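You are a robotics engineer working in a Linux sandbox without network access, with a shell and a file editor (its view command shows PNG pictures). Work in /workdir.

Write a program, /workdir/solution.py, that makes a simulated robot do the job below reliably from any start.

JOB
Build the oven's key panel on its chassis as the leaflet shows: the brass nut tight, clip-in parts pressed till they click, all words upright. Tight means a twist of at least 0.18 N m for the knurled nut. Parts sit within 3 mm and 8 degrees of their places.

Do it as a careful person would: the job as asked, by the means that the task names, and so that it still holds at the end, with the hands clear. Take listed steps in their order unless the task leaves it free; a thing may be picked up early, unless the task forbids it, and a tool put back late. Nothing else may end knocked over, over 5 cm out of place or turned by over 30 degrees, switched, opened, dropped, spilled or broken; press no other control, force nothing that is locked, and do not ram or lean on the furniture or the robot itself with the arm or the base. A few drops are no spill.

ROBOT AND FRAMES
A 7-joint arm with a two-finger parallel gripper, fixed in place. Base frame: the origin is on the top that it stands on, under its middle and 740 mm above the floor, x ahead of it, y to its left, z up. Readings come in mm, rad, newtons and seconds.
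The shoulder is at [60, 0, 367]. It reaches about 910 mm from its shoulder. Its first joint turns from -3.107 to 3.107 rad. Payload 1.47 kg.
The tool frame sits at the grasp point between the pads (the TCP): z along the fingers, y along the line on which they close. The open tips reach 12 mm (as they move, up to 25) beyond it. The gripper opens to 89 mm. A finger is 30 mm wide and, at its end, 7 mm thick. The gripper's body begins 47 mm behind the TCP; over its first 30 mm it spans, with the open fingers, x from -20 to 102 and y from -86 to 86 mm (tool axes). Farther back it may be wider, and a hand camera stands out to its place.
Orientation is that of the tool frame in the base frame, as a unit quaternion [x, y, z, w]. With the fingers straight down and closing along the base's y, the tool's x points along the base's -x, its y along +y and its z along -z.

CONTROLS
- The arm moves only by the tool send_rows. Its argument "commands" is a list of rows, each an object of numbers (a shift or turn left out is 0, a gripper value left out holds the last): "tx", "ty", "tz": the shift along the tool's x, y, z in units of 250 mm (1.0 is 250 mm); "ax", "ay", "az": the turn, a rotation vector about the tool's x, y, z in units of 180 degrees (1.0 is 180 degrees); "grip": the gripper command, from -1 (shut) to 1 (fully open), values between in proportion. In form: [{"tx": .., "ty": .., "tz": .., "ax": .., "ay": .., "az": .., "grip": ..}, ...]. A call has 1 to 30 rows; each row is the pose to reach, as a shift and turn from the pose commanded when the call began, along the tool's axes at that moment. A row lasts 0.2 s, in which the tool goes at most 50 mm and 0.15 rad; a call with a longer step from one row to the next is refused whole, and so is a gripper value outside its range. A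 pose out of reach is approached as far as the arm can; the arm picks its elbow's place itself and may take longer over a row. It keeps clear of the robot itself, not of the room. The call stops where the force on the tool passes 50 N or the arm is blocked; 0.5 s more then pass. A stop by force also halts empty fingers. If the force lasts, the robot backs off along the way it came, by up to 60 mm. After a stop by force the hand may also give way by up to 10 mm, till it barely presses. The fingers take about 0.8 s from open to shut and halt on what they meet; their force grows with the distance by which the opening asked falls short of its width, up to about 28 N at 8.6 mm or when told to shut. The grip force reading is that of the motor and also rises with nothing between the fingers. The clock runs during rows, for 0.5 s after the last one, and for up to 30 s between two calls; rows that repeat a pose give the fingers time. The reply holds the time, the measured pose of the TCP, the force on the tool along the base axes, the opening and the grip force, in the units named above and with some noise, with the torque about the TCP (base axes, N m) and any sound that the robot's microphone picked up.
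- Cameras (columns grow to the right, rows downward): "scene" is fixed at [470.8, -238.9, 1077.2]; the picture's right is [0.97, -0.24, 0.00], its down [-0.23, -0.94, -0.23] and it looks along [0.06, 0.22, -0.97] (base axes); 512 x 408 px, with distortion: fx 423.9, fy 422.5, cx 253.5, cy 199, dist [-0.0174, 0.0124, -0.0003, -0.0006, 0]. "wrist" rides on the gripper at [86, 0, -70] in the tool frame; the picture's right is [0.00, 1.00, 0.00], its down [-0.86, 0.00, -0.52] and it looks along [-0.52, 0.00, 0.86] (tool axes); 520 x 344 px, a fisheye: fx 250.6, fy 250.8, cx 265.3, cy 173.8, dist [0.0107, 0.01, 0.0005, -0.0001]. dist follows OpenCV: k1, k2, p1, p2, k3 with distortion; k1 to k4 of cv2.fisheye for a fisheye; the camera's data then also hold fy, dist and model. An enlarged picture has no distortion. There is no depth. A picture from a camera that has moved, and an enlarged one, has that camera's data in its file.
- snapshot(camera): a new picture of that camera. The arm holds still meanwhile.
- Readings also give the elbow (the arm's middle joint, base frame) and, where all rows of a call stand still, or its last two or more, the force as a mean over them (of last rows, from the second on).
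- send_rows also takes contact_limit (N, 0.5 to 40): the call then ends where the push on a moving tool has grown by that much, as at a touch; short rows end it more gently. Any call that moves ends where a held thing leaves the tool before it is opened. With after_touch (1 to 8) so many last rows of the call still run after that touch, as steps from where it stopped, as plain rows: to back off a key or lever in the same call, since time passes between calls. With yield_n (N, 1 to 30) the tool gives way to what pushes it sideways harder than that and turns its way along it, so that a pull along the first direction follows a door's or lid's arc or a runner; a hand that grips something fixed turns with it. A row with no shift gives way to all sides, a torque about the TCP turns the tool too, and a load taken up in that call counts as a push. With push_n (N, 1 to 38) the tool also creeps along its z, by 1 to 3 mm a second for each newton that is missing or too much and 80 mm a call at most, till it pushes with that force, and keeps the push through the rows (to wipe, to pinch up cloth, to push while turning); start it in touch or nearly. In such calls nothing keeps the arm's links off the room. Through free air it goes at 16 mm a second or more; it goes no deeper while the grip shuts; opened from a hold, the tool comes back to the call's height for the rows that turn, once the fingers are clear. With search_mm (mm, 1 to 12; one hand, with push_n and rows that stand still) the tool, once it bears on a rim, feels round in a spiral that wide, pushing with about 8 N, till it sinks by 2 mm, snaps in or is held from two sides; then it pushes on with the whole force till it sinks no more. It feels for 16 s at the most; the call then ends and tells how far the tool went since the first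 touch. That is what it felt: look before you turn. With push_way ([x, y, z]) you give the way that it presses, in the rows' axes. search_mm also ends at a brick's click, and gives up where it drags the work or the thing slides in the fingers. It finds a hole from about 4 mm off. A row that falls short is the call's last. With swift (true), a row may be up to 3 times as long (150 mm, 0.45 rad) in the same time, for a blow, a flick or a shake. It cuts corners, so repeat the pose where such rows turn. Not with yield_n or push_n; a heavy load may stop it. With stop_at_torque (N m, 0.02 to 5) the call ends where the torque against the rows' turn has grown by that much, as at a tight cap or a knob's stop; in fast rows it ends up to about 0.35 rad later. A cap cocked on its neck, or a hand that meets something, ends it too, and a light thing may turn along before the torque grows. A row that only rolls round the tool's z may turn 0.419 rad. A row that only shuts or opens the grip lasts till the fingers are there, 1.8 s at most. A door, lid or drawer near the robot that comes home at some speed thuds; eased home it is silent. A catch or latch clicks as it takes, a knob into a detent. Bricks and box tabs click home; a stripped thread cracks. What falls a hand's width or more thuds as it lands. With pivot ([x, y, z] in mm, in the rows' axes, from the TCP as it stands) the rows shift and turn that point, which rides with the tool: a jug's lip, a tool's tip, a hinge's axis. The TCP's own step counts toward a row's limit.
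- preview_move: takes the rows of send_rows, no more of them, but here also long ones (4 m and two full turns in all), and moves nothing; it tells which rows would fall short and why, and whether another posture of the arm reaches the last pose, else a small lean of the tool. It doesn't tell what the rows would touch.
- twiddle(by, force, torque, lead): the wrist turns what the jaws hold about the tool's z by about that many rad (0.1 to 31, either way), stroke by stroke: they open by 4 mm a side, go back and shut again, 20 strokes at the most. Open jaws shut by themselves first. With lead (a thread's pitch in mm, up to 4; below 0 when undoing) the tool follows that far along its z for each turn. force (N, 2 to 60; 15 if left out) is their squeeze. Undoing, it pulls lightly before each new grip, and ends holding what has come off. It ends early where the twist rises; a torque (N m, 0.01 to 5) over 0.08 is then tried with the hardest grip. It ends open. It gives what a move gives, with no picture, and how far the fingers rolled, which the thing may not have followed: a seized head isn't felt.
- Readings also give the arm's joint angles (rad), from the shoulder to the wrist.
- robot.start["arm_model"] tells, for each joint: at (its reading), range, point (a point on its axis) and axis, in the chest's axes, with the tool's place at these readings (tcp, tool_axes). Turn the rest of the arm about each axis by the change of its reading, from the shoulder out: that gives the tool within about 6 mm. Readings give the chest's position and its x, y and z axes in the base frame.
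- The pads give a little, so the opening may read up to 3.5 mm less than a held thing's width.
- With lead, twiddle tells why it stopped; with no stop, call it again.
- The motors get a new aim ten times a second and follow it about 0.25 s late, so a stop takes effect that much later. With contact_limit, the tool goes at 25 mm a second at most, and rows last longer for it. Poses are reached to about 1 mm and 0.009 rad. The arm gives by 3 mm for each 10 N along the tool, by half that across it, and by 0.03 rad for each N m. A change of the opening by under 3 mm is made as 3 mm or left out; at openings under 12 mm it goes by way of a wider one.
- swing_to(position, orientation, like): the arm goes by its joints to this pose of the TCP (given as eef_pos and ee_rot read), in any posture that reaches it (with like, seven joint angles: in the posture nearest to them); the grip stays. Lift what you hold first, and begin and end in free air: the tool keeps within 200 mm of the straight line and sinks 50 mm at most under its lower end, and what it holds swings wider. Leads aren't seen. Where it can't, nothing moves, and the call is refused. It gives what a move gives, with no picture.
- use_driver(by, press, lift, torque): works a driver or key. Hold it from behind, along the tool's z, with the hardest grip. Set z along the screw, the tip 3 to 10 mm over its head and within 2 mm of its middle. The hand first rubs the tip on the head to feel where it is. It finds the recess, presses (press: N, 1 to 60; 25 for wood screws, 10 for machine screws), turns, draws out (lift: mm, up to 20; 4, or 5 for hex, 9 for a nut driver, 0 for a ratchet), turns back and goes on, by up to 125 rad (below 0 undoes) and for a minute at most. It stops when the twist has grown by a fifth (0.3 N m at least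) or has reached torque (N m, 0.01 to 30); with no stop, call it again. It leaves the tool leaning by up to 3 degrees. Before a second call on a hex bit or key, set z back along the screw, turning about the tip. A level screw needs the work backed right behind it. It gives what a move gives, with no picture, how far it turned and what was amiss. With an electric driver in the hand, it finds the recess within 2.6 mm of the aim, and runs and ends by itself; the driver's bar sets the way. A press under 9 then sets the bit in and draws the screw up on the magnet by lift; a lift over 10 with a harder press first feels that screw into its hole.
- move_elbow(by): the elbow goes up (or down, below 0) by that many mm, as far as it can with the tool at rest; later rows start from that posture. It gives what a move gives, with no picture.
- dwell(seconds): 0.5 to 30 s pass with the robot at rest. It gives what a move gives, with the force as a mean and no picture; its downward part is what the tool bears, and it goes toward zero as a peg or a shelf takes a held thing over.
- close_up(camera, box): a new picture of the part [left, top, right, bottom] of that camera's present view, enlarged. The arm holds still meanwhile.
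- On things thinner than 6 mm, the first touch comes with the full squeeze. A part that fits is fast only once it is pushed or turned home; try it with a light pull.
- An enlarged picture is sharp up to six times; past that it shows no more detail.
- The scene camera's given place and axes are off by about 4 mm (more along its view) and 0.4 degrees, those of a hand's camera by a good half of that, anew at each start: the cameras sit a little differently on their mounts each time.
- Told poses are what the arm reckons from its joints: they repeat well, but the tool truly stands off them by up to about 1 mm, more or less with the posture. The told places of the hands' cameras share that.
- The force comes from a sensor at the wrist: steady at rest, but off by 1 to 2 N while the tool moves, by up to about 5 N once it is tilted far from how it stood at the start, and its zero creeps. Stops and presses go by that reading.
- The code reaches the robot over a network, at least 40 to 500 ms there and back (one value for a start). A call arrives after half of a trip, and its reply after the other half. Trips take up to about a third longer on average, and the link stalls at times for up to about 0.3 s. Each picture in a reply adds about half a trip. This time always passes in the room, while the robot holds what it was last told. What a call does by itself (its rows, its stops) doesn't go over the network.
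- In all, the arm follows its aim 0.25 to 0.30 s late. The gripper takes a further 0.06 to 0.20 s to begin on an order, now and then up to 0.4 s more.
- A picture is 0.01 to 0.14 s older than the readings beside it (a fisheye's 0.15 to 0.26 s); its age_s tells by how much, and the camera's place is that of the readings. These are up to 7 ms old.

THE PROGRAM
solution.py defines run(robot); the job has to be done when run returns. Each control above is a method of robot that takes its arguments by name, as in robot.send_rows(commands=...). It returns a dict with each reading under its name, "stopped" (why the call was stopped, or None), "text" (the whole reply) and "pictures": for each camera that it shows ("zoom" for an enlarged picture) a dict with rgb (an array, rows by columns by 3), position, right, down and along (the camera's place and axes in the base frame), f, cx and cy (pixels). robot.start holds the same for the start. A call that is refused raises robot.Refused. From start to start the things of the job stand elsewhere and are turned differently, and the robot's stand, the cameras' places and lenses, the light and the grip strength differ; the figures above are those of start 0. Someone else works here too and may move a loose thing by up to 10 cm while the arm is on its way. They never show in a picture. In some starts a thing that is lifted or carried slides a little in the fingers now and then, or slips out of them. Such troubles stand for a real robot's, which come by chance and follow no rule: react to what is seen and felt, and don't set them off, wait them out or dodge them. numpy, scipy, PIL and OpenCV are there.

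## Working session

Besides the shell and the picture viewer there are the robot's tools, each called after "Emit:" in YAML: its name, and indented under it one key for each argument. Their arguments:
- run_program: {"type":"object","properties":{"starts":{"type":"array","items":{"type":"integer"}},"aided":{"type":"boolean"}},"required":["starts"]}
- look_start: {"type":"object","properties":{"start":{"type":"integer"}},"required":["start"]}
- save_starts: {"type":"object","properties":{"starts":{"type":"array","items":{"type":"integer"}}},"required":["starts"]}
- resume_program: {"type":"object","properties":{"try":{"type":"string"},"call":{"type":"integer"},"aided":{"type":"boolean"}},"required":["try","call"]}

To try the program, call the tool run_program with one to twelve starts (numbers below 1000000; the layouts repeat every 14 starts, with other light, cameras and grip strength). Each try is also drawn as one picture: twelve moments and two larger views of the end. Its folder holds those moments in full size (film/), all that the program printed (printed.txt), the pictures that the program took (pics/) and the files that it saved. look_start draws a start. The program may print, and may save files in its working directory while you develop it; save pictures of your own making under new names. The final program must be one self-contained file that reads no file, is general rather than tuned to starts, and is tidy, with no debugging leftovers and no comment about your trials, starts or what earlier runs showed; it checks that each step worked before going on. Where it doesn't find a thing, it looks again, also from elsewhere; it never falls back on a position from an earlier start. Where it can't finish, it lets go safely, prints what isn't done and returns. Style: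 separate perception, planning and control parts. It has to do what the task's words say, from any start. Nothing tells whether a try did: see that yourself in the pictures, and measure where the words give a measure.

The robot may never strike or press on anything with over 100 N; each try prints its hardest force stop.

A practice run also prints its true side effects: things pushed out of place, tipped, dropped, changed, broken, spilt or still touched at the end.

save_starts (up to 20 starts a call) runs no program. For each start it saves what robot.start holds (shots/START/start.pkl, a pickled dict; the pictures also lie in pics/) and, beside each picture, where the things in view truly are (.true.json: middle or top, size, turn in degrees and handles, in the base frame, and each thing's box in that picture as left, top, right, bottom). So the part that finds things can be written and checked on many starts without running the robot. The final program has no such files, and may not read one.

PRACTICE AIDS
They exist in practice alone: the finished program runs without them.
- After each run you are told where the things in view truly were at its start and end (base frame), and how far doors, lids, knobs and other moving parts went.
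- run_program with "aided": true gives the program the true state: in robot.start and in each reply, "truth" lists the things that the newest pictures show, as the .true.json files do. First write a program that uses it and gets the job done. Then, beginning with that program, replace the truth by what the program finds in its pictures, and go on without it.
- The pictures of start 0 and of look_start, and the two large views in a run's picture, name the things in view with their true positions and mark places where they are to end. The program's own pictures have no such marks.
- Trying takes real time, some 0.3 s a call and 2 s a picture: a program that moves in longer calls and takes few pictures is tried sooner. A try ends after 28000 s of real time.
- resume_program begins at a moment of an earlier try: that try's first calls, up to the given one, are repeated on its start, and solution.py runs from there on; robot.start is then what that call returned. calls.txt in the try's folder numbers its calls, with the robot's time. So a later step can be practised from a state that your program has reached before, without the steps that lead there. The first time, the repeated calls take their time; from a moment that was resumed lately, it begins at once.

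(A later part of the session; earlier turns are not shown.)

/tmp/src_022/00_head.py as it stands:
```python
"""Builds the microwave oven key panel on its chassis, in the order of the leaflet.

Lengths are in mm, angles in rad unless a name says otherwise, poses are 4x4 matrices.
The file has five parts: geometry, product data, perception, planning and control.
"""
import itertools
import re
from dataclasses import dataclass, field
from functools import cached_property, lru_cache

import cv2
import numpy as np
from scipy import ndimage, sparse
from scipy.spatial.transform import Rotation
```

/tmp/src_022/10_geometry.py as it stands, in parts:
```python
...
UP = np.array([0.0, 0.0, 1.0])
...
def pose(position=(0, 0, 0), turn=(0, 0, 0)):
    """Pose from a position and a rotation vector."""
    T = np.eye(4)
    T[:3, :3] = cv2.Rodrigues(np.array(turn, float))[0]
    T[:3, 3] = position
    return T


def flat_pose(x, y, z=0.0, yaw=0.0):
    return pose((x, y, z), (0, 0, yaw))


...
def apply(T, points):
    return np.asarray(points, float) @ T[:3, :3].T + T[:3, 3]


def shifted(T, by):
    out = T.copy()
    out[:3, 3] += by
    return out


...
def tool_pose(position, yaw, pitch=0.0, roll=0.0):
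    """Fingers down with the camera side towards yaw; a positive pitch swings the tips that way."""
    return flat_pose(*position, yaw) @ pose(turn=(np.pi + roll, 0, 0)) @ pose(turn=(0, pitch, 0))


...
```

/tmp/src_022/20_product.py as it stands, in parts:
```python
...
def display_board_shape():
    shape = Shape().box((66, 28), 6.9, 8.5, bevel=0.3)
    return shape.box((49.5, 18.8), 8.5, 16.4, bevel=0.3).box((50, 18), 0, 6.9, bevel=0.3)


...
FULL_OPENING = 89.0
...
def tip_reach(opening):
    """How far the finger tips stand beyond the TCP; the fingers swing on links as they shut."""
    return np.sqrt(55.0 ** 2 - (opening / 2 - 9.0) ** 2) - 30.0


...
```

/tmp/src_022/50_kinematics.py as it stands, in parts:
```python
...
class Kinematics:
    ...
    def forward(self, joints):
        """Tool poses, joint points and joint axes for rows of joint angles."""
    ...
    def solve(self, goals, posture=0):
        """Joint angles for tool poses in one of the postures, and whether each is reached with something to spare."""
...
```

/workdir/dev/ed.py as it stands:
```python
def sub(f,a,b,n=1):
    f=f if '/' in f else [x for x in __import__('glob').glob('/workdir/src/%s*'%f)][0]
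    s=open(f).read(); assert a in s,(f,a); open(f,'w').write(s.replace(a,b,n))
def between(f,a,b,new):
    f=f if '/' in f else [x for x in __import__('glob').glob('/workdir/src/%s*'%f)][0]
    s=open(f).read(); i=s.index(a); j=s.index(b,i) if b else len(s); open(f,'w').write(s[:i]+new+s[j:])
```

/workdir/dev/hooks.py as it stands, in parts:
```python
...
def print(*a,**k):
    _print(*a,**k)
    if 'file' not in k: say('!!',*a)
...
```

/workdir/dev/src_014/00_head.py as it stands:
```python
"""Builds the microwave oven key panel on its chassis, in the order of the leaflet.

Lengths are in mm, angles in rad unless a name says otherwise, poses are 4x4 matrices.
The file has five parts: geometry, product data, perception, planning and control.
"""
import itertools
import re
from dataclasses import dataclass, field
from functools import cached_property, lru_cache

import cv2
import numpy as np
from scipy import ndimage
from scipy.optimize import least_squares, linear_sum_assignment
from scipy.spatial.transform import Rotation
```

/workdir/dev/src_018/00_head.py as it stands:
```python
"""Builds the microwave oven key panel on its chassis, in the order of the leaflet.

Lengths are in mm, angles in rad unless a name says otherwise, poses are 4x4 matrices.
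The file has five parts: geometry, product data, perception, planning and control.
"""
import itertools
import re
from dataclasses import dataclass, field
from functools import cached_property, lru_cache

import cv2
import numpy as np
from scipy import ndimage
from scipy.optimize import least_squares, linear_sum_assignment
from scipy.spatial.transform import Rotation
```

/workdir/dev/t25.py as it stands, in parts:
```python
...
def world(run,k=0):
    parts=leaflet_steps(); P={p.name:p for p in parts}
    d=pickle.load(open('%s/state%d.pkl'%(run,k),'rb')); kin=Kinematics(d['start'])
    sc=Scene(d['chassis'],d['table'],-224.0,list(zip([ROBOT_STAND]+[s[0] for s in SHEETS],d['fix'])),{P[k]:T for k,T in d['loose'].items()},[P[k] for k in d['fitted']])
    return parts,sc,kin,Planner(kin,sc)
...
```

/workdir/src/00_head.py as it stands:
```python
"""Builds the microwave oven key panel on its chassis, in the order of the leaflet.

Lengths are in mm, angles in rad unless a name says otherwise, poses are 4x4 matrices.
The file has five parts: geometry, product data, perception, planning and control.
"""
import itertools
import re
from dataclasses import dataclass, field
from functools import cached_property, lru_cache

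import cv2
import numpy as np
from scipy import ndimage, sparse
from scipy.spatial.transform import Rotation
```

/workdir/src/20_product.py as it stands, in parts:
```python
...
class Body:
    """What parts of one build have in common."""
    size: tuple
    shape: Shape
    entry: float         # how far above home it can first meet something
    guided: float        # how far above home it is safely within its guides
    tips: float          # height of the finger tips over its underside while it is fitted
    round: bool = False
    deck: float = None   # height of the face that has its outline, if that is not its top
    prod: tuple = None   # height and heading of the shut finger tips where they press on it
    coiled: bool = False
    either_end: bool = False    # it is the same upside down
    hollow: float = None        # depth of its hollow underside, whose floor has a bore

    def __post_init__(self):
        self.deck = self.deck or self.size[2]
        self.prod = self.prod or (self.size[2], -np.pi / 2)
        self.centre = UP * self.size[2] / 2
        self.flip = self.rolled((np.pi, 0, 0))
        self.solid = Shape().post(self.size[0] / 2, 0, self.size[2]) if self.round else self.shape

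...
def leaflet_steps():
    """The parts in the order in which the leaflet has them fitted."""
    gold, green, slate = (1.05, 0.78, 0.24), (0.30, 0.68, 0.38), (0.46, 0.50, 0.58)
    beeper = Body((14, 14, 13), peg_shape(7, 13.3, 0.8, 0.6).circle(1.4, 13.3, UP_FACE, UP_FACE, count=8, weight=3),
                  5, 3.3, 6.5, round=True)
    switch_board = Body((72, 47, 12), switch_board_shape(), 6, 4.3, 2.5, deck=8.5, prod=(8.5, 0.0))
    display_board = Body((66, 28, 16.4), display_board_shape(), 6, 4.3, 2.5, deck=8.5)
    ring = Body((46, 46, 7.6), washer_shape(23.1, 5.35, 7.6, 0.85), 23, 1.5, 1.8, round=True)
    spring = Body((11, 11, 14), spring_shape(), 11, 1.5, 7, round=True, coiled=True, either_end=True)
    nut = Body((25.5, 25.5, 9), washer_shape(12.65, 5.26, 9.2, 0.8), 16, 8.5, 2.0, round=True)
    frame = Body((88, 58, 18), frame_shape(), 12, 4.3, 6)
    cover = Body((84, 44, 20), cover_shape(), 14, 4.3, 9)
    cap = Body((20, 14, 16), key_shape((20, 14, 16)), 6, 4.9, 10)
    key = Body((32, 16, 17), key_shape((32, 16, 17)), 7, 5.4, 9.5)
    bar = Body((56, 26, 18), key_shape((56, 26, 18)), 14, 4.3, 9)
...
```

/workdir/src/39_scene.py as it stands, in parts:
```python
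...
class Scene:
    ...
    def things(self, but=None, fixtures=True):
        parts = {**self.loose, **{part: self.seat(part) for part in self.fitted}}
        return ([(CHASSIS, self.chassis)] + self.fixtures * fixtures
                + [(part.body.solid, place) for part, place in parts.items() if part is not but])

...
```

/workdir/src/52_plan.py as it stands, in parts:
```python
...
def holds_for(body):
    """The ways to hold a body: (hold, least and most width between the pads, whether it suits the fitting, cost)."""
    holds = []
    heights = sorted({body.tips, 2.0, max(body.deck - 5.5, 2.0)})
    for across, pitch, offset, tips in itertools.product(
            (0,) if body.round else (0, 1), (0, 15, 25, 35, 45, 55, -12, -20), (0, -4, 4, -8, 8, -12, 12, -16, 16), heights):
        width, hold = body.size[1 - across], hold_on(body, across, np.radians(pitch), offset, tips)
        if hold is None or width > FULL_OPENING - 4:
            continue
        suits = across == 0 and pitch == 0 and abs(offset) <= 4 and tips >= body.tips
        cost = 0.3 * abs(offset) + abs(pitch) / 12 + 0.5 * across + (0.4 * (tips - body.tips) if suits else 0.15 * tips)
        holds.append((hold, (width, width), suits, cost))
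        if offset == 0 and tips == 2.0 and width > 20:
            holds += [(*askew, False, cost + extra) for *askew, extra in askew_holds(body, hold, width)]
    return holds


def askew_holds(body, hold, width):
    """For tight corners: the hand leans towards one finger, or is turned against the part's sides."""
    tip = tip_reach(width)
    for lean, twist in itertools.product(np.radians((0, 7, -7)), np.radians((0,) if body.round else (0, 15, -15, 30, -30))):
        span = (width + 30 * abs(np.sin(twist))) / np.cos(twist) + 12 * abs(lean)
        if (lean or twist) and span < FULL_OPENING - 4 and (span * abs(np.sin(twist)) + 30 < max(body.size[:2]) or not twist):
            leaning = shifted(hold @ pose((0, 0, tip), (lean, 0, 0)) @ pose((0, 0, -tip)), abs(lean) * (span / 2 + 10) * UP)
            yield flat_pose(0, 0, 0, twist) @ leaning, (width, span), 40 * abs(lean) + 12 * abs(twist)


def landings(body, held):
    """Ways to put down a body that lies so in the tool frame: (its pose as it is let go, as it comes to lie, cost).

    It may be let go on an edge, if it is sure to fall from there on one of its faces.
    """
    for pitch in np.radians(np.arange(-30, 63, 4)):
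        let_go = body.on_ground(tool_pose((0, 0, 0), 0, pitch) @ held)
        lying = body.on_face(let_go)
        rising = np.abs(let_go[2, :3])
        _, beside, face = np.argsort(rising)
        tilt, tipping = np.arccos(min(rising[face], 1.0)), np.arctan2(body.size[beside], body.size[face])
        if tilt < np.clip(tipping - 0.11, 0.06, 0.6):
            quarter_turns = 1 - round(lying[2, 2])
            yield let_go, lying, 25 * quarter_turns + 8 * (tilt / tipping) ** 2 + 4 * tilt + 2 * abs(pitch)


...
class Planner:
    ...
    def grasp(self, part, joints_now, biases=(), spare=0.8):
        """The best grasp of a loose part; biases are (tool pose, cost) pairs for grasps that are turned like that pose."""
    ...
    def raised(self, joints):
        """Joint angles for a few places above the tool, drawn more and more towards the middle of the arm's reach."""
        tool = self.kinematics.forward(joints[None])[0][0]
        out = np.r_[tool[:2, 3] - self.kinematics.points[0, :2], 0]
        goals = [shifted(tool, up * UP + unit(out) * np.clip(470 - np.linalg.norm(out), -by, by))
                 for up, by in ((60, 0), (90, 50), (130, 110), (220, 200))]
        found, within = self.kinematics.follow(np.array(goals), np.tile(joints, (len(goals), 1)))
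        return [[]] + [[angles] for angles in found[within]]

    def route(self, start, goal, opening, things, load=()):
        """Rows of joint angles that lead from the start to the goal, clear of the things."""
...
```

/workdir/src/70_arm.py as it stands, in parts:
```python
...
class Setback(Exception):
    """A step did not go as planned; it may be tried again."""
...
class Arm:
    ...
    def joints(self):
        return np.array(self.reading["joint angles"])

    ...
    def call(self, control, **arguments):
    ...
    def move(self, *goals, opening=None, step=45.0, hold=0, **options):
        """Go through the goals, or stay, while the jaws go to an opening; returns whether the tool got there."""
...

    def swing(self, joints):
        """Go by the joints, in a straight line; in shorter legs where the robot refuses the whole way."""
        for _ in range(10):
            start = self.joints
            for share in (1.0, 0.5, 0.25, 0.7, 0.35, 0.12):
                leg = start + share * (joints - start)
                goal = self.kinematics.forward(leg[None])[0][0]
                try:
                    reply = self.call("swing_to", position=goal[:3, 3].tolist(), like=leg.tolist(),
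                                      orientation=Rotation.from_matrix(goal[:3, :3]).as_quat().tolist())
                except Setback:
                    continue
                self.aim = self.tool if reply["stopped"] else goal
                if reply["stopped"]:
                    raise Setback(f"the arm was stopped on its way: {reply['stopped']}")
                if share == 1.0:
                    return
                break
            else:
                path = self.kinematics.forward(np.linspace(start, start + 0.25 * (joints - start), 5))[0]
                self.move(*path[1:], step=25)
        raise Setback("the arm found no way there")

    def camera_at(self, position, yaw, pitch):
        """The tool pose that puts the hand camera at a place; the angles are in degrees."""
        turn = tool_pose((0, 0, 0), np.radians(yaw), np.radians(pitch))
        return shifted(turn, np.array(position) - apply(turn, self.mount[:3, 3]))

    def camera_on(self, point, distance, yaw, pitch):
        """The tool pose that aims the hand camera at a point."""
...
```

```bash
cd /workdir && export OMP_NUM_THREADS=1; cat > /tmp/e1.py <<'EOF'
exec(open('dev/ed.py').read())
sub('52','((60, 0), (90, 50), (130, 110), (220, 200))','((60, 0), (90, 50), (130, 110), (140, 0), (220, 200), (240, 0))')
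sub('52','"""Joint angles for a few places above the tool, drawn more and more towards the middle of the arm\'s reach."""','"""Joint angles for a few places above the tool, some of them drawn towards the middle of the arm\'s reach."""')
between('70','''    def swing(self''','''    def camera_at''','''    def swing(self, joints):
        """Go by the joints, in a straight line; in shorter legs or by rows where the robot refuses the whole way."""
        for _ in range(12):
            start = self.joints
            whole = np.abs(joints - start).max()
            shares = [1.0] + [share for share in (0.5, 0.25, 0.7, 0.35, 0.12) if whole > 0.4]
            gone = next((share for share in shares if self.leg(start + share * (joints - start))), None)
            if gone is None:
                gone = min(0.4 / whole, 1.0)
                if not self.move(*self.kinematics.forward(np.linspace(start, start + gone * (joints - start), 6))[0][1:], step=25):
                    break
            if gone == 1.0:
                return
        raise Setback("the arm found no way there")

    def leg(self, joints):
        """One swing; returns False where the robot refuses it."""
        goal = self.kinematics.forward(joints[None])[0][0]
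        try:
            reply = self.call("swing_to", position=goal[:3, 3].tolist(), like=joints.tolist(),
                              orientation=Rotation.from_matrix(goal[:3, :3]).as_quat().tolist())
        except Setback:
            return False
        self.aim = self.tool if reply["stopped"] else goal
        if reply["stopped"]:
            raise Setback(f"the arm was stopped on its way: {reply['stopped']}")
        return True

''')
EOF
python3 /tmp/e1.py; cat > dev/t37.py <<'EOF'
exec(open('/workdir/dev/t25.py').read().split("if __name__")[0])
np.set_printoptions(precision=2,suppress=True,linewidth=200)
def desc(g):
    t=g.tool; return 'c%.1f D%d open %.0f yaw %.0f pitch %.0f lean %.0f w%s'%(g.cost,g.direct,g.opening,np.degrees(np.arctan2(t[1,0],t[0,0])),np.degrees(np.arcsin(t[2,0])),np.degrees(np.arcsin(t[2,1])),np.round(g.widths))
for run in sorted(glob.glob('/workdir/runs/'+sys.argv[1])):
    parts,sc,kin,pl=world(run); j=kin.solve(tool_pose(apply(sc.chassis,(0,0,110)),0))[0][0]; out=[run[-7:]]
    for part in parts:
        if part not in sc.loose: continue
        g=pl.grasp(part,j)
        if g is None: out.append('  %s NO GRASP'%part.name)
        else:
            r=pl.route(j,g.joints,g.opening,sc.things())
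            if not g.direct or r is None: out.append('  %s %s %s %s %s'%(part.name,sc.loose[part][:2,3].round(),desc(g),g.joints,'NO ROUTE' if r is None else len(r)))
        sc.loose.pop(part); sc.fitted.append(part)
    print('\n'.join(out),flush=True)
EOF
nproc; ls -d runs/023_* | sed 's/runs.//' | xargs -P 6 -n1 python3 dev/t37.py
```

```text
1
start56
  switch board [ 225. -107.] c12.2 D0 open 82 yaw -40 pitch -12 lean -0 w[72 72] [-0.59 -0.1   0.    2.99  0.05  0.47  0.06] 1
  knurled nut [775. -68.] c11.9 D0 open 36 yaw -0 pitch 15 lean -0 w[26. 26.] [-0.1   0.92  0.    1.43  0.05  0.54 -0.14] 1
  display cover [278.  85.] c11.7 D0 open 54 yaw -62 pitch -12 lean -0 w[44 44] [ 0.25 -0.11  0.    2.99  0.59  0.37  0.78] 1
  yellow cap [784.  51.] c11.9 D0 open 24 yaw -6 pitch 15 lean -0 w[14 14] [ 0.08  0.93  0.    1.4  -0.09  0.56  0.27] 1
  black cap [471. -66.] c14.6 D0 open 30 yaw -4 pitch 0 lean -0 w[20 20] [-0.16  0.26  0.    2.49 -0.    0.39 -0.1 ] 1
  STOP key [851. -49.] c13.4 D0 open 42 yaw -24 pitch 25 lean 0 w[32 32] [-0.02  1.08  0.    1.19 -0.35  0.49  0.68] 1
start57
  switch board [185. 197.] c14.7 D0 open 57 yaw 60 pitch -20 lean 0 w[47 47] [ 1.01  0.12  0.    2.67 -0.02  0.7  -0.02] 1
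  left spring [498. -35.] c14.0 D0 open 21 yaw 90 pitch -12 lean -0 w[11 11] [-0.01  0.33  0.    2.35 -0.45  0.5  -1.18] 1
  knurled nut [788. 257.] c12.9 D0 open 36 yaw 15 pitch 25 lean -0 w[26. 26.] [ 0.34  0.99  0.    1.38 -0.1   0.34  0.17] 1
  key frame [261.  29.] c11.5 D0 open 68 yaw 5 pitch -12 lean -0 w[58 58] [ 0.13 -0.09  0.    2.94  0.02  0.49  0.03] 1
  black cap [740. 289.] c12.1 D0 open 24 yaw 12 pitch 15 lean -0 w[14 14] [ 0.42  0.98  0.    1.31 -0.1   0.6   0.29] 1
  OPEN key [232.  96.] c11.6 D0 open 36 yaw -2 pitch -12 lean 0 w[26 26] [ 0.42 -0.14  0.    2.98  0.2   0.49  0.28] 1
  timer knob [784.  73.] c12.1 D0 open 46 yaw 0 pitch 15 lean 0 w[36 36] [ 0.11  0.93  0.    1.4  -0.05  0.55  0.15] 1
start58
  beeper [423.  17.] c13.4 D0 open 24 yaw 0 pitch -12 lean -0 w[14 14] [0.04 0.26 0.   2.42 0.01 0.67 0.03] 1
  display board [482. 229.] c11.4 D0 open 76 yaw 88 pitch 0 lean -0 w[66 66] [ 0.5   0.45  0.    2.2   0.    0.49 -1.05] 1
  scale ring [778.  81.] c12.0 D0 open 56 yaw 0 pitch 15 lean 0 w[46 46] [ 0.12  0.94  0.    1.39 -0.06  0.56  0.17] 1
  right spring [ 265. -104.] c11.6 D0 open 21 yaw -0 pitch -12 lean 0 w[11 11] [-0.4  -0.04  0.    2.87 -0.17  0.51 -0.25] 1
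  knurled nut [772. -70.] c12.0 D0 open 36 yaw 0 pitch 15 lean 0 w[26. 26.] [-0.1   0.91  0.    1.44  0.05  0.53 -0.15] 1
  key frame [192. -24.] c15.9 D0 open 68 yaw 30 pitch -20 lean -0 w[58 58] [ 0.09 -0.15  0.    3.03 -0.25  0.6  -0.19] 1
  display cover [286.  65.] c11.5 D0 open 54 yaw 6 pitch -12 lean 0 w[44 44] [ 0.25 -0.01  0.    2.84  0.06  0.52  0.09] 1
  purple cap [760. 191.] c12.1 D0 open 24 yaw -34 pitch 15 lean -0 w[14 14] [ 0.34  1.02  0.    1.19 -0.3   0.8   1.14] 1
  black cap [583.  71.] c16.9 D0 open 20 yaw -41 pitch -0 lean -0 w[14 14] [ 0.11  0.57  0.    1.96 -0.    0.61  0.82] 1
  STOP key [875. -27.] c14.3 D0 open 42 yaw 16 pitch 35 lean 0 w[32 32] [-0.05  1.1   0.    1.25  0.73  0.28 -0.98] 1
start60
  switch board [178. 184.] c17.2 D0 open 57 yaw 50 pitch -20 lean 0 w[47 47] [0.96 0.1  0.   2.7  0.05 0.69 0.05] 2
  key frame [220.  39.] c19.5 D0 open 64 yaw 97 pitch 55 lean -0 w[58 58] [-1.65  0.58  0.7   2.71  0.14  0.83 -2.71] 2
  orange cap [773.  56.] c12.2 D0 open 24 yaw -110 pitch -12 lean 0 w[14 14] [0.   1.08 0.   1.06 0.24 0.95 1.79] 1
  yellow cap [847.   2.] c13.4 D0 open 30 yaw 16 pitch 25 lean 0 w[20 20] [-0.03  1.05  0.    1.26  0.31  0.44 -0.57] 1
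  purple cap [ 800. -140.] c12.7 D0 open 30 yaw 15 pitch 15 lean -0 w[20 20] [-0.23  1.06  0.    1.15  0.19  0.71 -0.61] 1
start59
  beeper [234. -43.] c12.2 D0 open 24 yaw -0 pitch -20 lean 0 w[14 14] [-0.17 -0.04  0.    2.88 -0.1   0.65 -0.08] 1
  switch board [161. 123.] c20.8 D0 open 67 yaw -149 pitch 55 lean -0 w[47. 57.] [-0.07  0.78  0.7   2.24 -0.34  1.31 -2.69] 2
  display board [168. -24.] c16.4 D0 open 38 yaw -0 pitch -20 lean -0 w[28 28] [-0.9   0.49  0.97  2.67  2.5  -0.65 -2.46] 1
  left spring [527. 103.] c13.7 D0 open 21 yaw -0 pitch 15 lean -0 w[11 11] [ 0.17  0.34  0.    2.45 -0.47  0.1   0.63] 1
  knurled nut [754. 276.] c12.2 D0 open 36 yaw 15 pitch 15 lean -0 w[26. 26.] [ 0.39  1.02  0.    1.22 -0.05  0.64  0.17] 1
  STOP key [790. -16.] c12.2 D0 open 26 yaw 38 pitch 15 lean 0 w[16 16] [-0.08  1.    0.    1.24  0.27  0.72 -0.92] 1
  OPEN key [358.  26.] c12.1 D0 open 66 yaw -7 pitch -12 lean -0 w[56 56] [0.06 0.15 0.   2.62 0.07 0.57 0.12] 1
start61
  switch board [252. 100.] c11.5 D0 open 57 yaw 20 pitch -12 lean 0 w[47 47] [ 0.46 -0.07  0.    2.92  0.05  0.5   0.07] 1
  display board [180. 238.] c20.4 D0 open 88 yaw 71 pitch -12 lean 7 w[66. 78.] [ 1.21  0.05  0.    2.75 -0.24  0.56  0.18] NO ROUTE
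  right spring [ 155. -138.] c12.3 D0 open 21 yaw 0 pitch -20 lean -0 w[11 11] [-0.68 -0.14  0.    3.   -0.4   0.6  -0.32] 1
  key frame [277. -86.] c11.7 D0 open 68 yaw 53 pitch -12 lean -0 w[58 58] [-0.26 -0.09  0.    2.96 -0.52  0.39 -0.68] 1
  display cover [282.  20.] c11.5 D0 open 54 yaw 6 pitch -12 lean 0 w[44 44] [ 0.09 -0.04  0.    2.88 -0.01  0.51 -0.01] 1
  START key [ 456. -141.] c16.0 D0 open 42 yaw -68 pitch -0 lean 0 w[32 32] [-0.37  0.32  0.    2.39  0.    0.43  0.81] 1
  OPEN key [157.  40.] c17.8 D0 open 66 yaw -163 pitch 55 lean -0 w[56 56] [-0.48  0.69  0.7   2.42 -0.41  1.23 -2.74] 2
  timer knob [ 841. -148.] c13.0 D0 open 46 yaw -15 pitch 25 lean 0 w[36 36] [-0.18  1.06  0.    1.25 -0.09  0.4   0.15] 1
start63
  beeper [275. -66.] c11.6 D0 open 24 yaw -15 pitch -12 lean -0 w[14 14] [-0.29 -0.04  0.    2.87 -0.01  0.52 -0.02] 1
  key frame [175. -46.] c16.0 D0 open 68 yaw 6 pitch -12 lean -0 w[58 58] [-1.01  0.32  1.01  2.78  2.5  -0.49 -2.63] 1
  START key [ 796. -119.] c12.1 D0 open 26 yaw -35 pitch 15 lean -0 w[16 16] [-0.12  1.03  0.    1.21 -0.2   0.69  0.63] 1
  STOP key [739. 272.] c12.2 D0 open 26 yaw 69 pitch 15 lean 0 w[16 16] [ 0.31  1.04  0.    1.15  0.29  0.8  -1.09] 1
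  OPEN key [411. -32.] c12.2 D0 open 66 yaw 5 pitch 0 lean -0 w[56 56] [-0.09  0.15  0.    2.69 -0.    0.3  -0.18] 1
start64
  scale ring [861.  30.] c13.6 D0 open 56 yaw 0 pitch 35 lean 0 w[46 46] [ 0.02  1.04  0.    1.42 -0.21  0.07  0.23] 1
  left spring [243.  66.] c11.7 D0 open 21 yaw 15 pitch -12 lean 0 w[11 11] [ 0.33 -0.13  0.    2.97  0.03  0.51  0.04] 1
  display cover [222. 148.] c11.7 D0 open 54 yaw -6 pitch -12 lean 0 w[44 44] [ 0.63 -0.09  0.    2.94  0.31  0.47  0.43] 1
  white cap [822. 127.] c12.8 D0 open 24 yaw -17 pitch 25 lean -0 w[14 14] [ 0.22  1.02  0.    1.28 -0.46  0.5   0.89] 1
  black cap [775.  26.] c11.9 D0 open 24 yaw 24 pitch 15 lean -0 w[14 14] [ 0.    0.91  0.    1.43  0.19  0.57 -0.57] 1
start65
  knurled nut [821. 167.] c12.8 D0 open 36 yaw 15 pitch 25 lean -0 w[26. 26.] [ 0.21  1.02  0.    1.33  0.06  0.36 -0.1 ] 1
  blue cap [774. -23.] c12.2 D0 open 24 yaw -133 pitch -12 lean -0 w[14 14] [-0.09  1.01  0.    1.2   0.23  0.82  2.08] 1
  white cap [813.  27.] c12.5 D0 open 30 yaw -1 pitch 15 lean 0 w[20 20] [ 0.04  1.03  0.    1.21 -0.03  0.64  0.08] 1
  purple cap [772. 301.] c12.8 D0 open 24 yaw -11 pitch 25 lean -0 w[14 14] [ 0.47  1.06  0.    1.21 -0.49  0.59  1.04] 1
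start62
  right spring [174.  47.] c15.6 D0 open 21 yaw 0 pitch -12 lean -0 w[11 11] [-0.79  0.42  1.25  2.77  2.5  -0.52 -2.07] 1
  display cover [189. 178.] c12.3 D0 open 54 yaw 45 pitch -20 lean 0 w[44 44] [0.9  0.08 0.   2.73 0.06 0.68 0.06] 1
  orange cap [805. 297.] c14.3 D0 open 30 yaw -2 pitch 35 lean -0 w[20 20] [ 0.42  1.06  0.    1.28 -0.85  0.34  1.2 ] 1
  purple cap [805. 204.] c12.8 D0 open 24 yaw 24 pitch 25 lean -0 w[14 14] [ 0.26  0.98  0.    1.39  0.21  0.34 -0.34] 1
  STOP key [832.  47.] c13.0 D0 open 26 yaw 33 pitch 25 lean -0 w[16 16] [ 0.    1.03  0.    1.26  0.47  0.52 -0.94] 1
start67
  scale ring [ 852. -190.] c13.7 D0 open 56 yaw -15 pitch 35 lean 0 w[46 46] [-0.24  1.08  0.    1.34 -0.11  0.11  0.13] 1
  left spring [ 223. -148.] c11.5 D0 open 21 yaw -45 pitch -12 lean 0 w[11 11] [-0.74 -0.06  0.    2.89  0.02  0.52  0.03] 1
  knurled nut [ 790. -249.] c12.9 D0 open 36 yaw -15 pitch 25 lean -0 w[26. 26.] [-0.33  0.99  0.    1.38  0.09  0.33 -0.15] 1
  display cover [272. -90.] c11.5 D0 open 54 yaw 9 pitch -12 lean -0 w[44 44] [-0.32 -0.04  0.    2.88 -0.2   0.5  -0.29] 1
  blue cap [ 783. -299.] c12.9 D0 open 24 yaw -21 pitch 25 lean 0 w[14 14] [-0.39  1.02  0.    1.34  0.02  0.35 -0.04] 1
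  purple cap [ 529. -132.] c14.5 D0 open 30 yaw -1 pitch -0 lean -0 w[20 20] [-0.27  0.47  0.    2.13  0.    0.54 -0.25] 1
start68
  beeper [151.  30.] c17.4 D0 open 24 yaw -165 pitch 55 lean 0 w[14 14] [-0.52  0.68  0.7   2.44 -0.42  1.23 -2.75] 2
  display board [247.  66.] c12.1 D0 open 76 yaw 32 pitch -12 lean 0 w[66 66] [ 0.37 -0.11  0.    2.98 -0.09  0.48 -0.11] 1
  scale ring [866. 113.] c13.7 D0 open 56 yaw 15 pitch 35 lean -0 w[46 46] [ 0.15  1.09  0.    1.31  0.44  0.14 -0.53] 1
  key frame [210. -45.] c18.6 D0 open 89 yaw -47 pitch -20 lean -0 w[58. 84.] [-0.46 -0.1   0.    2.97  0.21  0.61  0.17] 1
  purple cap [750. 291.] c12.1 D0 open 24 yaw 47 pitch 15 lean -0 w[14 14] [ 0.36  1.03  0.    1.19  0.18  0.69 -0.59] 1
```

```bash
cd /workdir && ls -d runs/*_start{5,19,33,47,61} 2>/dev/null; for d in runs/*_start47; do echo $d; grep -E -A3 "^grasp display board" $d/trace.txt | cut -c1-200 | head -12; done
```

```text
runs/011_start19
runs/017_start33
runs/018_start47
runs/019_start47
runs/022_start47
runs/023_start61
runs/018_start47
runs/019_start47
grasp display board direct False cost 18.7 open 61.11819972198305 [ 0.99 -0.08  0.    2.94  0.73  0.37  0.39]
126 send_rows take/close_on t=246.4 p=[177.2, 234.7, 33.8] F=[-0.2, 0.2, -0.1] T=[-0.02, -0.02, 0.01] o=60.7 g=0 
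127 send_rows take/close_on t=248.0 p=[177.2, 235.2, 34.3] F=[0.0, 0.8, 1.4] T=[-0.05, 0.04, 0.02] o=24.4 g=28 
128 send_rows take/close_on t=249.2 p=[177.2, 233.9, 48.1] F=[-0.4, 0.5, -0.4] T=[-0.07, -0.05, 0.01] o=24.4 g=28 
--
grasp display board direct True cost -3.9 open 38 [ 0.62 -0.09  0.    2.99 -0.    0.24  1.18]
137 send_rows take/close_on t=268.7 p=[271.5, 149.6, 27.5] F=[0.0, -0.1, 0.1] T=[0.02, 0.0, 0.01] o=38.0 g=0 
138 send_rows take/close_on t=270.2 p=[271.2, 149.6, 27.6] F=[-0.2, 0.0, 0.2] T=[0.0, -0.02, 0.0] o=28.1 g=28 
139 close_up #42 take/close_on display board
runs/022_start47
```

```bash
cd /workdir && ls runs/023_start61 runs/023_start61/film | head -40
```

```text
runs/023_start61:
calls.txt
film
film.png
log.pkl
pics
printed.txt
solution.py
state0.pkl
state1.pkl
state10.pkl
state11.pkl
state12.pkl
state13.pkl
state14.pkl
state15.pkl
state16.pkl
state17.pkl
state18.pkl
state2.pkl
state3.pkl
state4.pkl
state5.pkl
state6.pkl
state7.pkl
state8.pkl
state9.pkl
trace.txt

runs/023_start61/film:
00_0s.png
01_37s.png
02_75s.png
03_100s.png
04_143s.png
05_210s.png
06_296s.png
07_411s.png
08_670s.png
09_783s.png
```

View /workdir/runs/023_start61/film/04_143s.png

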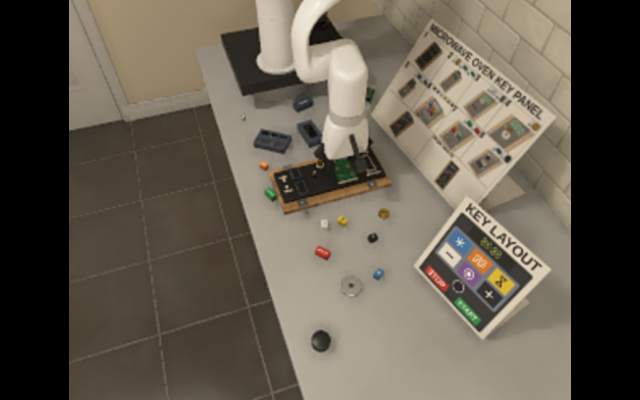

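```bash
cd /workdir && cat lm.py | head -40; python3 lm.py 023_start61 'display board' 4 0.7
```

```text
import sys,re
exec(open('/workdir/dev/lib.py').read())
L=load(sys.argv[1])
pat=sys.argv[2]; cols=int(sys.argv[3]); sc=float(sys.argv[4])
ims=[]
for i,e in enumerate(L):
    if re.search(pat,'#%d %s'%(i,e['tag'])):
        im=e['pic']['rgb'][:,:,::-1].copy(); cv2.putText(im,'%d %s'%(i,e['tag']),(3,16),0,0.55,(0,255,255),1); ims.append(im)
print(len(ims)); mont(ims,sys.argv[5] if len(sys.argv)>5 else 'v/a.png',cols,sc)
12
```

View /workdir/v/a.png

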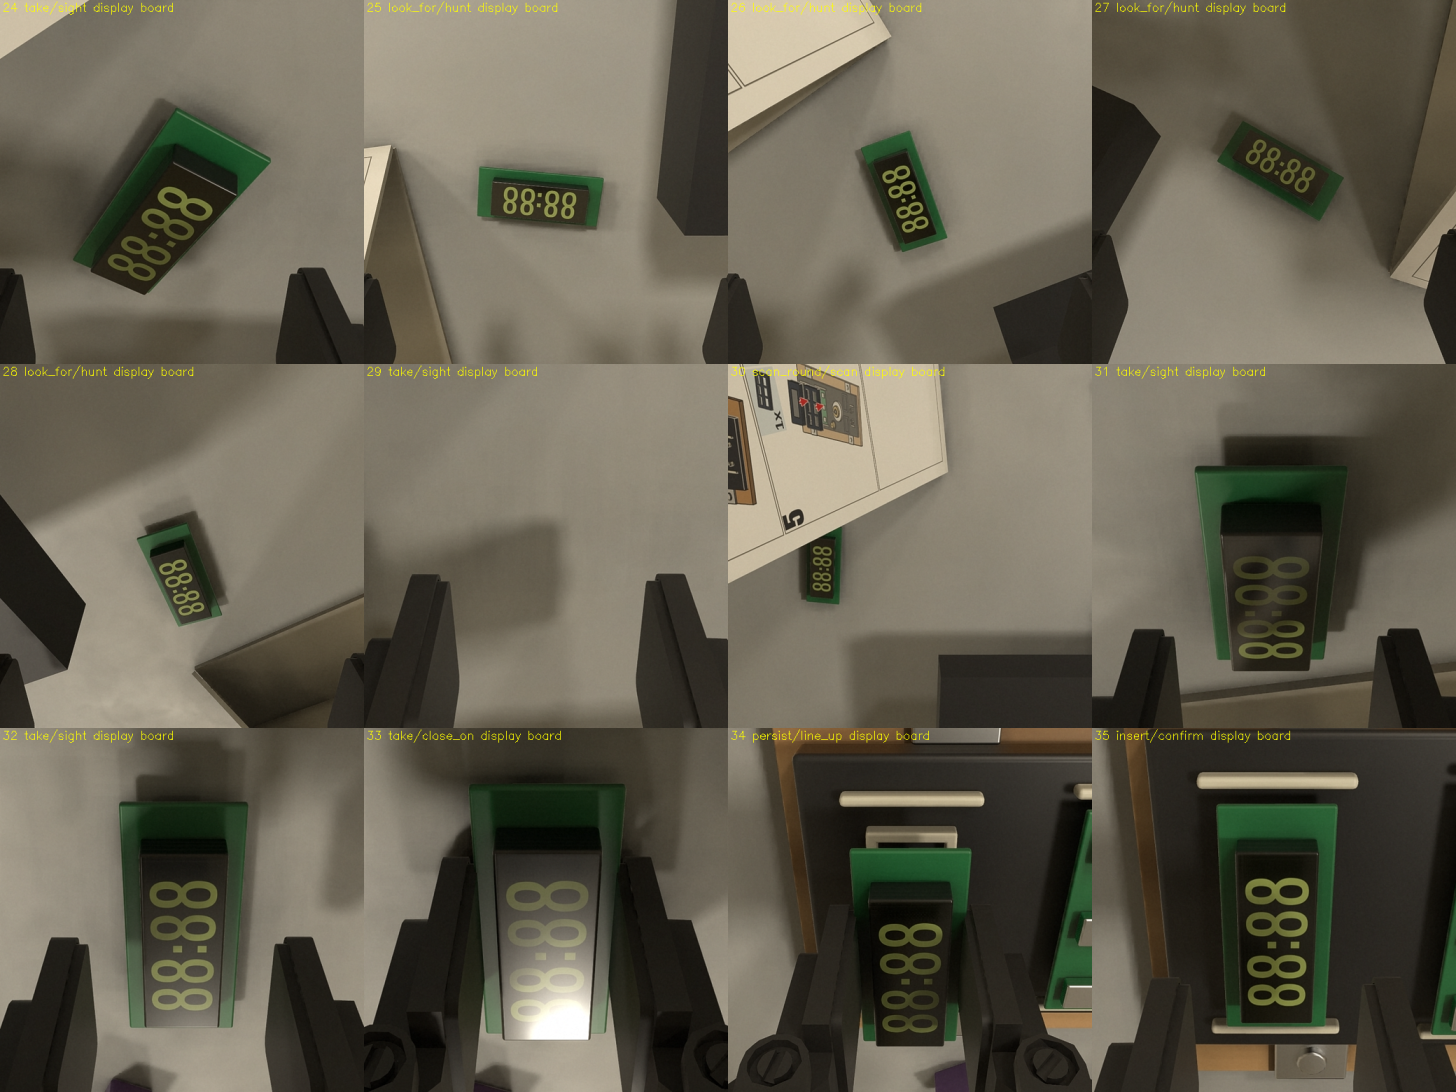

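```bash
cd /workdir && export OMP_NUM_THREADS=1; cat > /tmp/e1.py <<'EOF'
exec(open('dev/ed.py').read())
sub('20','''    prod: tuple = None ''','''    head: tuple = None   # length and width of a block on that face, which the jaws may take instead
    prod: tuple = None ''')
sub('20','''        self.deck = self.deck or self.size[2]
''','''        self.deck, self.head = self.deck or self.size[2], self.head or self.size[:2]
''')
sub('20','display_board_shape(), 6, 4.3, 2.5, deck=8.5)','display_board_shape(), 6, 4.3, 2.5, deck=8.5, head=(49.5, 18.8))')
sub('52','askew_holds(body, hold, width)]','askew_holds(body, hold, across)]')
between('52','def askew_holds','def landings','''def askew_holds(body, hold, across):
    """For tight corners: the hand leans towards one finger, or is turned against the part's sides."""
    width = body.size[1 - across]
    tip = tip_reach(width)
    for lean, twist in itertools.product(np.radians((0, 7, -7)), np.radians((0,) if body.round else (0, 15, -15, 30, -30))):
        span = (width + 30 * abs(np.sin(twist))) / np.cos(twist) + 12 * abs(lean)
        bites = abs(lean) * (span + 10) < body.size[2] - 7 and (span * abs(np.sin(twist)) + 30 < max(body.size[:2]) or not twist)
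        if (lean or twist) and bites and span < FULL_OPENING - 4:
            leaning = shifted(hold @ pose((0, 0, tip), (lean, 0, 0)) @ pose((0, 0, -tip)), abs(lean) * (span / 2 + 10) * UP)
            yield flat_pose(0, 0, 0, twist) @ leaning, (body.head[1 - across], span), 40 * abs(lean) + 12 * abs(twist)


''')
EOF
python3 /tmp/e1.py; python3 dev/t35.py; grep -n "import" src/00_head.py
```

```text
[179.62 238.05  -0.03] -34.2468802140485 [449.42  13.61  24.  ] 0.0045286792617035615
[0. 0. 0.] 0.0
[462.16 241.18  -0.03] 7.924368782112306
[843.93 124.91   1.95] 14.619379271257362
{'display board': array([180., 238.])}
c22.9 D0 open 61 yaw -4 pitch -12 lean -7 w[19. 51.] [ 1.   -0.08  0.    2.94  0.73  0.37  0.39] 2 0.0s room 8.1 12.0
c23.4 D0 open 60 yaw -64 pitch 55 lean 0 w[19. 50.] [ 2.25  0.89 -0.7   2.04  0.11  1.27  2.54] 3 0.6s room 4.1 12.0
c23.8 D0 open 61 yaw 176 pitch 0 lean -7 w[19. 51.] [ 1.14 -0.01  0.    2.83 -0.1   0.43 -1.84] 2 0.1s room 2.9 12.0
c28.9 D0 open 61 yaw -4 pitch -12 lean -7 w[19. 51.] [ 1.   -0.08  0.    2.94  0.73  0.37  0.39] 2 0.0s room 8.1 12.0
c29.4 D0 open 60 yaw -64 pitch 55 lean 0 w[19. 50.] [ 2.25  0.89 -0.7   2.04  0.11  1.27  2.54] 3 0.6s room 4.1 12.0
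c29.8 D0 open 61 yaw 176 pitch 0 lean -7 w[19. 51.] [ 1.14 -0.01  0.    2.83 -0.1   0.43 -1.84] 2 0.1s room 2.9 12.0
c31.3 D0 open 42 yaw -19 pitch -20 lean -7 w[19. 38.] [ 0.88 -0.05  0.    2.9   0.93  0.47  0.35] 1 0.0s room 1.1 12.0

c15.1 D0 open 38 yaw 146 pitch -20 lean 0 w[28 28] [ 1.4   0.2   0.    2.56 -0.58  0.61 -0.63] 2 0.1s room 5.0 12.0
c15.9 D0 open 38 yaw -34 pitch 55 lean 0 w[28 28] [ 1.75  0.69  0.    2.06 -0.66  1.25  2.85] 2 0.1s room 5.4 12.0
c15.9 D0 open 47 yaw 161 pitch -20 lean 0 w[19. 37.] [ 1.36  0.15  0.    2.64 -0.76  0.52 -0.74] 2 0.1s room 6.6 12.0
c19.0 D0 open 47 yaw -49 pitch 55 lean 0 w[19. 37.] [ 1.65  0.78  0.    1.88 -0.51  1.37  2.86] 2 0.1s room 6.0 12.0
c19.4 D0 open 60 yaw 176 pitch -20 lean 0 w[19. 50.] [ 1.33  0.12  0.    2.71 -0.96  0.42 -0.83] 2 0.1s room 8.7 12.0
c19.9 D0 open 47 yaw -19 pitch 55 lean 0 w[19. 37.] [ 2.57  0.77 -0.7   2.31 -0.34  0.88  2.52] 2 0.0s room 6.0 12.0
c21.1 D0 open 38 yaw 146 pitch -20 lean 0 w[28 28] [ 1.4   0.2   0.    2.56 -0.58  0.61 -0.63] 2 0.1s room 5.0 12.0

6:import itertools
7:import re
8:from dataclasses import dataclass, field
9:from functools import cached_property, lru_cache
11:import cv2
12:import numpy as np
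13:from scipy import ndimage, sparse
14:from scipy.spatial.transform import Rotation
```

```bash
cd /workdir && grep -E -B3 -A1 "print can't be read" runs/023_start58/trace.txt runs/023_start67/trace.txt | grep -E "sight|close_up" | cut -c1-170; grep -B22 -A12 "not seen on its place" runs/023_start65/trace.txt | cut -c1-170
```

```text
runs/023_start58/trace.txt- 90 close_up #24 take/sight display board
runs/023_start58/trace.txt-  sight display board  q 0.60 False [-0.19 -1.92] -0.0 at [482.28 226.93   0.11]
runs/023_start58/trace.txt-377 close_up #79 take/sight purple cap
runs/023_start58/trace.txt-  sight purple cap  q 0.41 False [-4.82  2.85] -1.4 at [754.91 193.52  -0.02]
runs/023_start67/trace.txt-348 close_up #83 take/sight white cap
runs/023_start67/trace.txt-  sight white cap  q 0.48 False [ 0.16 -1.87] -0.0 at [664.   -53.85  -0.01]
141 close_up #39 take/sight left spring
  sight left spring  q 0.64 True [-0.67  0.27] 0.0 at [293.94  60.87  -0.  ]
grasp left spring direct True cost 1.8 open 21 [ 0.25 -0.16  0.    3.04  0.    0.26 -0.01]
142 send_rows take/close_on t=234.9 p=[297.7, 61.9, 32.2] F=[-0.1, 0.2, 0.1] T=[-0.03, -0.01, 0.0] o=20.9 g=0 
143 send_rows take/close_on t=235.9 p=[297.7, 61.8, 32.2] F=[0.0, 0.1, 0.3] T=[0.0, 0.0, 0.0] o=10.7 g=28 
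144 close_up #40 take/close_on left spring
145 send_rows take/close_on t=237.2 p=[297.3, 61.8, 47.2] F=[0.2, 0.1, -0.6] T=[-0.01, 0.04, 0.0] o=10.7 g=28 
  carry (14, '256 mm', 'top 45') [ 0.25  0.22  0.01  2.99  0.03 -0.07 -0.03]
146 send_rows line_up/carry t=241.6 p=[541.5, -1.6, 76.2] F=[0.1, 0.2, -0.3] T=[-0.03, 0.03, 0.0] o=10.7 g=28 
147 close_up #41 persist/line_up left spring
  base 0.68 0.11 [ 0.13  0.04 -0.07]
148 send_rows insert/enter t=242.9 p=[541.7, -1.8, 71.6] F=[0.2, 0.1, -0.3] T=[-0.02, 0.04, 0.0] o=10.7 g=28 
149 send_rows enter/feel t=245.6 p=[542.2, -1.1, 56.2] F=[-0.2, 0.1, 0.4] T=[-0.01, 0.03, 0.0] o=10.7 g=28 STOP 
  >> touch [ 0.5   0.21 -0.01] [-0.4  0.   0.7] []
150 send_rows enter/press t=247.1 p=[541.9, -1.0, 56.2] F=[1.3, -0.7, 4.7] T=[0.02, 0.03, 0.0] o=10.7 g=28 
  >> press 7 [ 0.39  0.25 -0.04] [ 1.1 -0.8  5. ] []
151 send_rows let_go/press t=248.3 p=[542.0, -1.4, 56.2] F=[0.1, 0.3, 2.7] T=[0.04, 0.06, 0.0] o=10.7 g=28 
  >> press 1 [ 0.3  -0.09 -0.01] [-0.1  0.2  3. ] []
152 send_rows insert/let_go t=249.4 p=[541.6, -1.8, 55.0] F=[0.2, 0.1, 0.1] T=[-0.02, 0.02, 0.0] o=14.8 g=0 
153 send_rows insert/let_go t=251.1 p=[541.0, -1.4, 100.9] F=[0.1, 0.3, -0.2] T=[-0.05, 0.03, 0.0] o=14.8 g=0 
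154 close_up #42 insert/confirm left spring
  done 0.31 0.81 [-0.19 -0.05  0.03] [ 0.1   0.01 -0.  ]
!! left spring: it is not seen on its place
155 send_rows persist/withdraw t=252.8 p=[540.9, -1.2, 175.7] F=[-0.2, 0.1, -0.1] T=[-0.01, -0.01, 0.0] o=14.8 g=0 
156 send_rows look_for/look_for t=254.4 p=[541.2, -1.1, 175.7] F=[0.0, 0.2, 0.1] T=[-0.02, 0.0, 0.0] o=88.7 g=0 
157 swing_to  travel/swing t=256.8 p=[538.1, -38.4, 127.6] F=[-0.1, -0.2, 0.4] T=[0.03, -0.01, 0.0] o=88.7 g=0 
158 dwell     go/rest t=257.9 p=[538.0, -38.6, 127.4] F=[0.0, -0.1, -0.1] T=[0.02, 0.01, 0.01] o=88.7 g=0 
159 close_up #43 look_for/hunt left spring
160 swing_to  travel/swing t=260.5 p=[575.2, -0.8, 127.7] F=[0.1, 0.5, -0.1] T=[-0.07, 0.03, 0.01] o=88.7 g=0 
161 dwell     go/rest t=261.6 p=[575.3, -0.8, 127.8] F=[0.4, 0.4, -0.3] T=[-0.06, 0.07, 0.01] o=88.7 g=0 
162 close_up #44 look_for/hunt left spring
163 swing_to  travel/swing t=264.1 p=[537.4, 36.7, 127.7] F=[-0.1, 0.5, -0.4] T=[-0.08, -0.01, 0.0] o=88.7 g=0 
164 dwell     go/rest t=265.2 p=[537.8, 36.5, 128.1] F=[0.1, 0.5, -0.7] T=[-0.08, 0.01, -0.01] o=88.7 g=0 
165 close_up #45 look_for/hunt left spring
166 swing_to  travel/swing t=270.6 p=[503.7, -17.5, 127.8] F=[-0.1, 0.1, 0.3] T=[-0.01, 0.01, -0.01] o=88.7 g=0 
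```

```bash
cd /workdir && export OMP_NUM_THREADS=1; python3 lm.py 023_start58 '#(24|79) ' 2 1 v/1.png; python3 lm.py 023_start67 '#83 ' 1 1 v/2.png;  python3 lm.py 023_start65 '#42 ' 1 1 v/3.png; python3 -c "
import cv2,numpy as np
a=[cv2.imread('v/%d.png'%k) for k in (1,2,3)]; h=max(i.shape[0] for i in a)
cv2.imwrite('v/a.png',np.hstack([cv2.copyMakeBorder(i,0,h-i.shape[0],0,0,0) for i in a])[::1,::1])"; grep -h "  done" runs/023_*/trace.txt | awk '{print $2}' | sort -n | head -20 | tr '\n' ' '; echo; grep -h "  sight" runs/023_*/trace.txt | grep -oE "q -?[0-9.]+ (True|False)" | sort -k2 -n | head -24 | tr '\n' ' '
```

```text
2
1
1
0.31 0.37 0.42 0.42 0.43 0.44 0.45 0.47 0.48 0.48 0.48 0.48 0.49 0.49 0.49 0.49 0.49 0.50 0.51 0.52 
q -0.22 False q -0.07 True q 0.02 True q 0.22 True q 0.40 True q 0.41 False q 0.43 True q 0.43 True q 0.44 True q 0.44 True q 0.44 True q 0.44 True q 0.47 True q 0.47 True q 0.47 True q 0.48 False q 0.48 True q 0.48 True q 0.49 True q 0.49 True q 0.50 True q 0.50 True q 0.51 True q 0.51 True 
```

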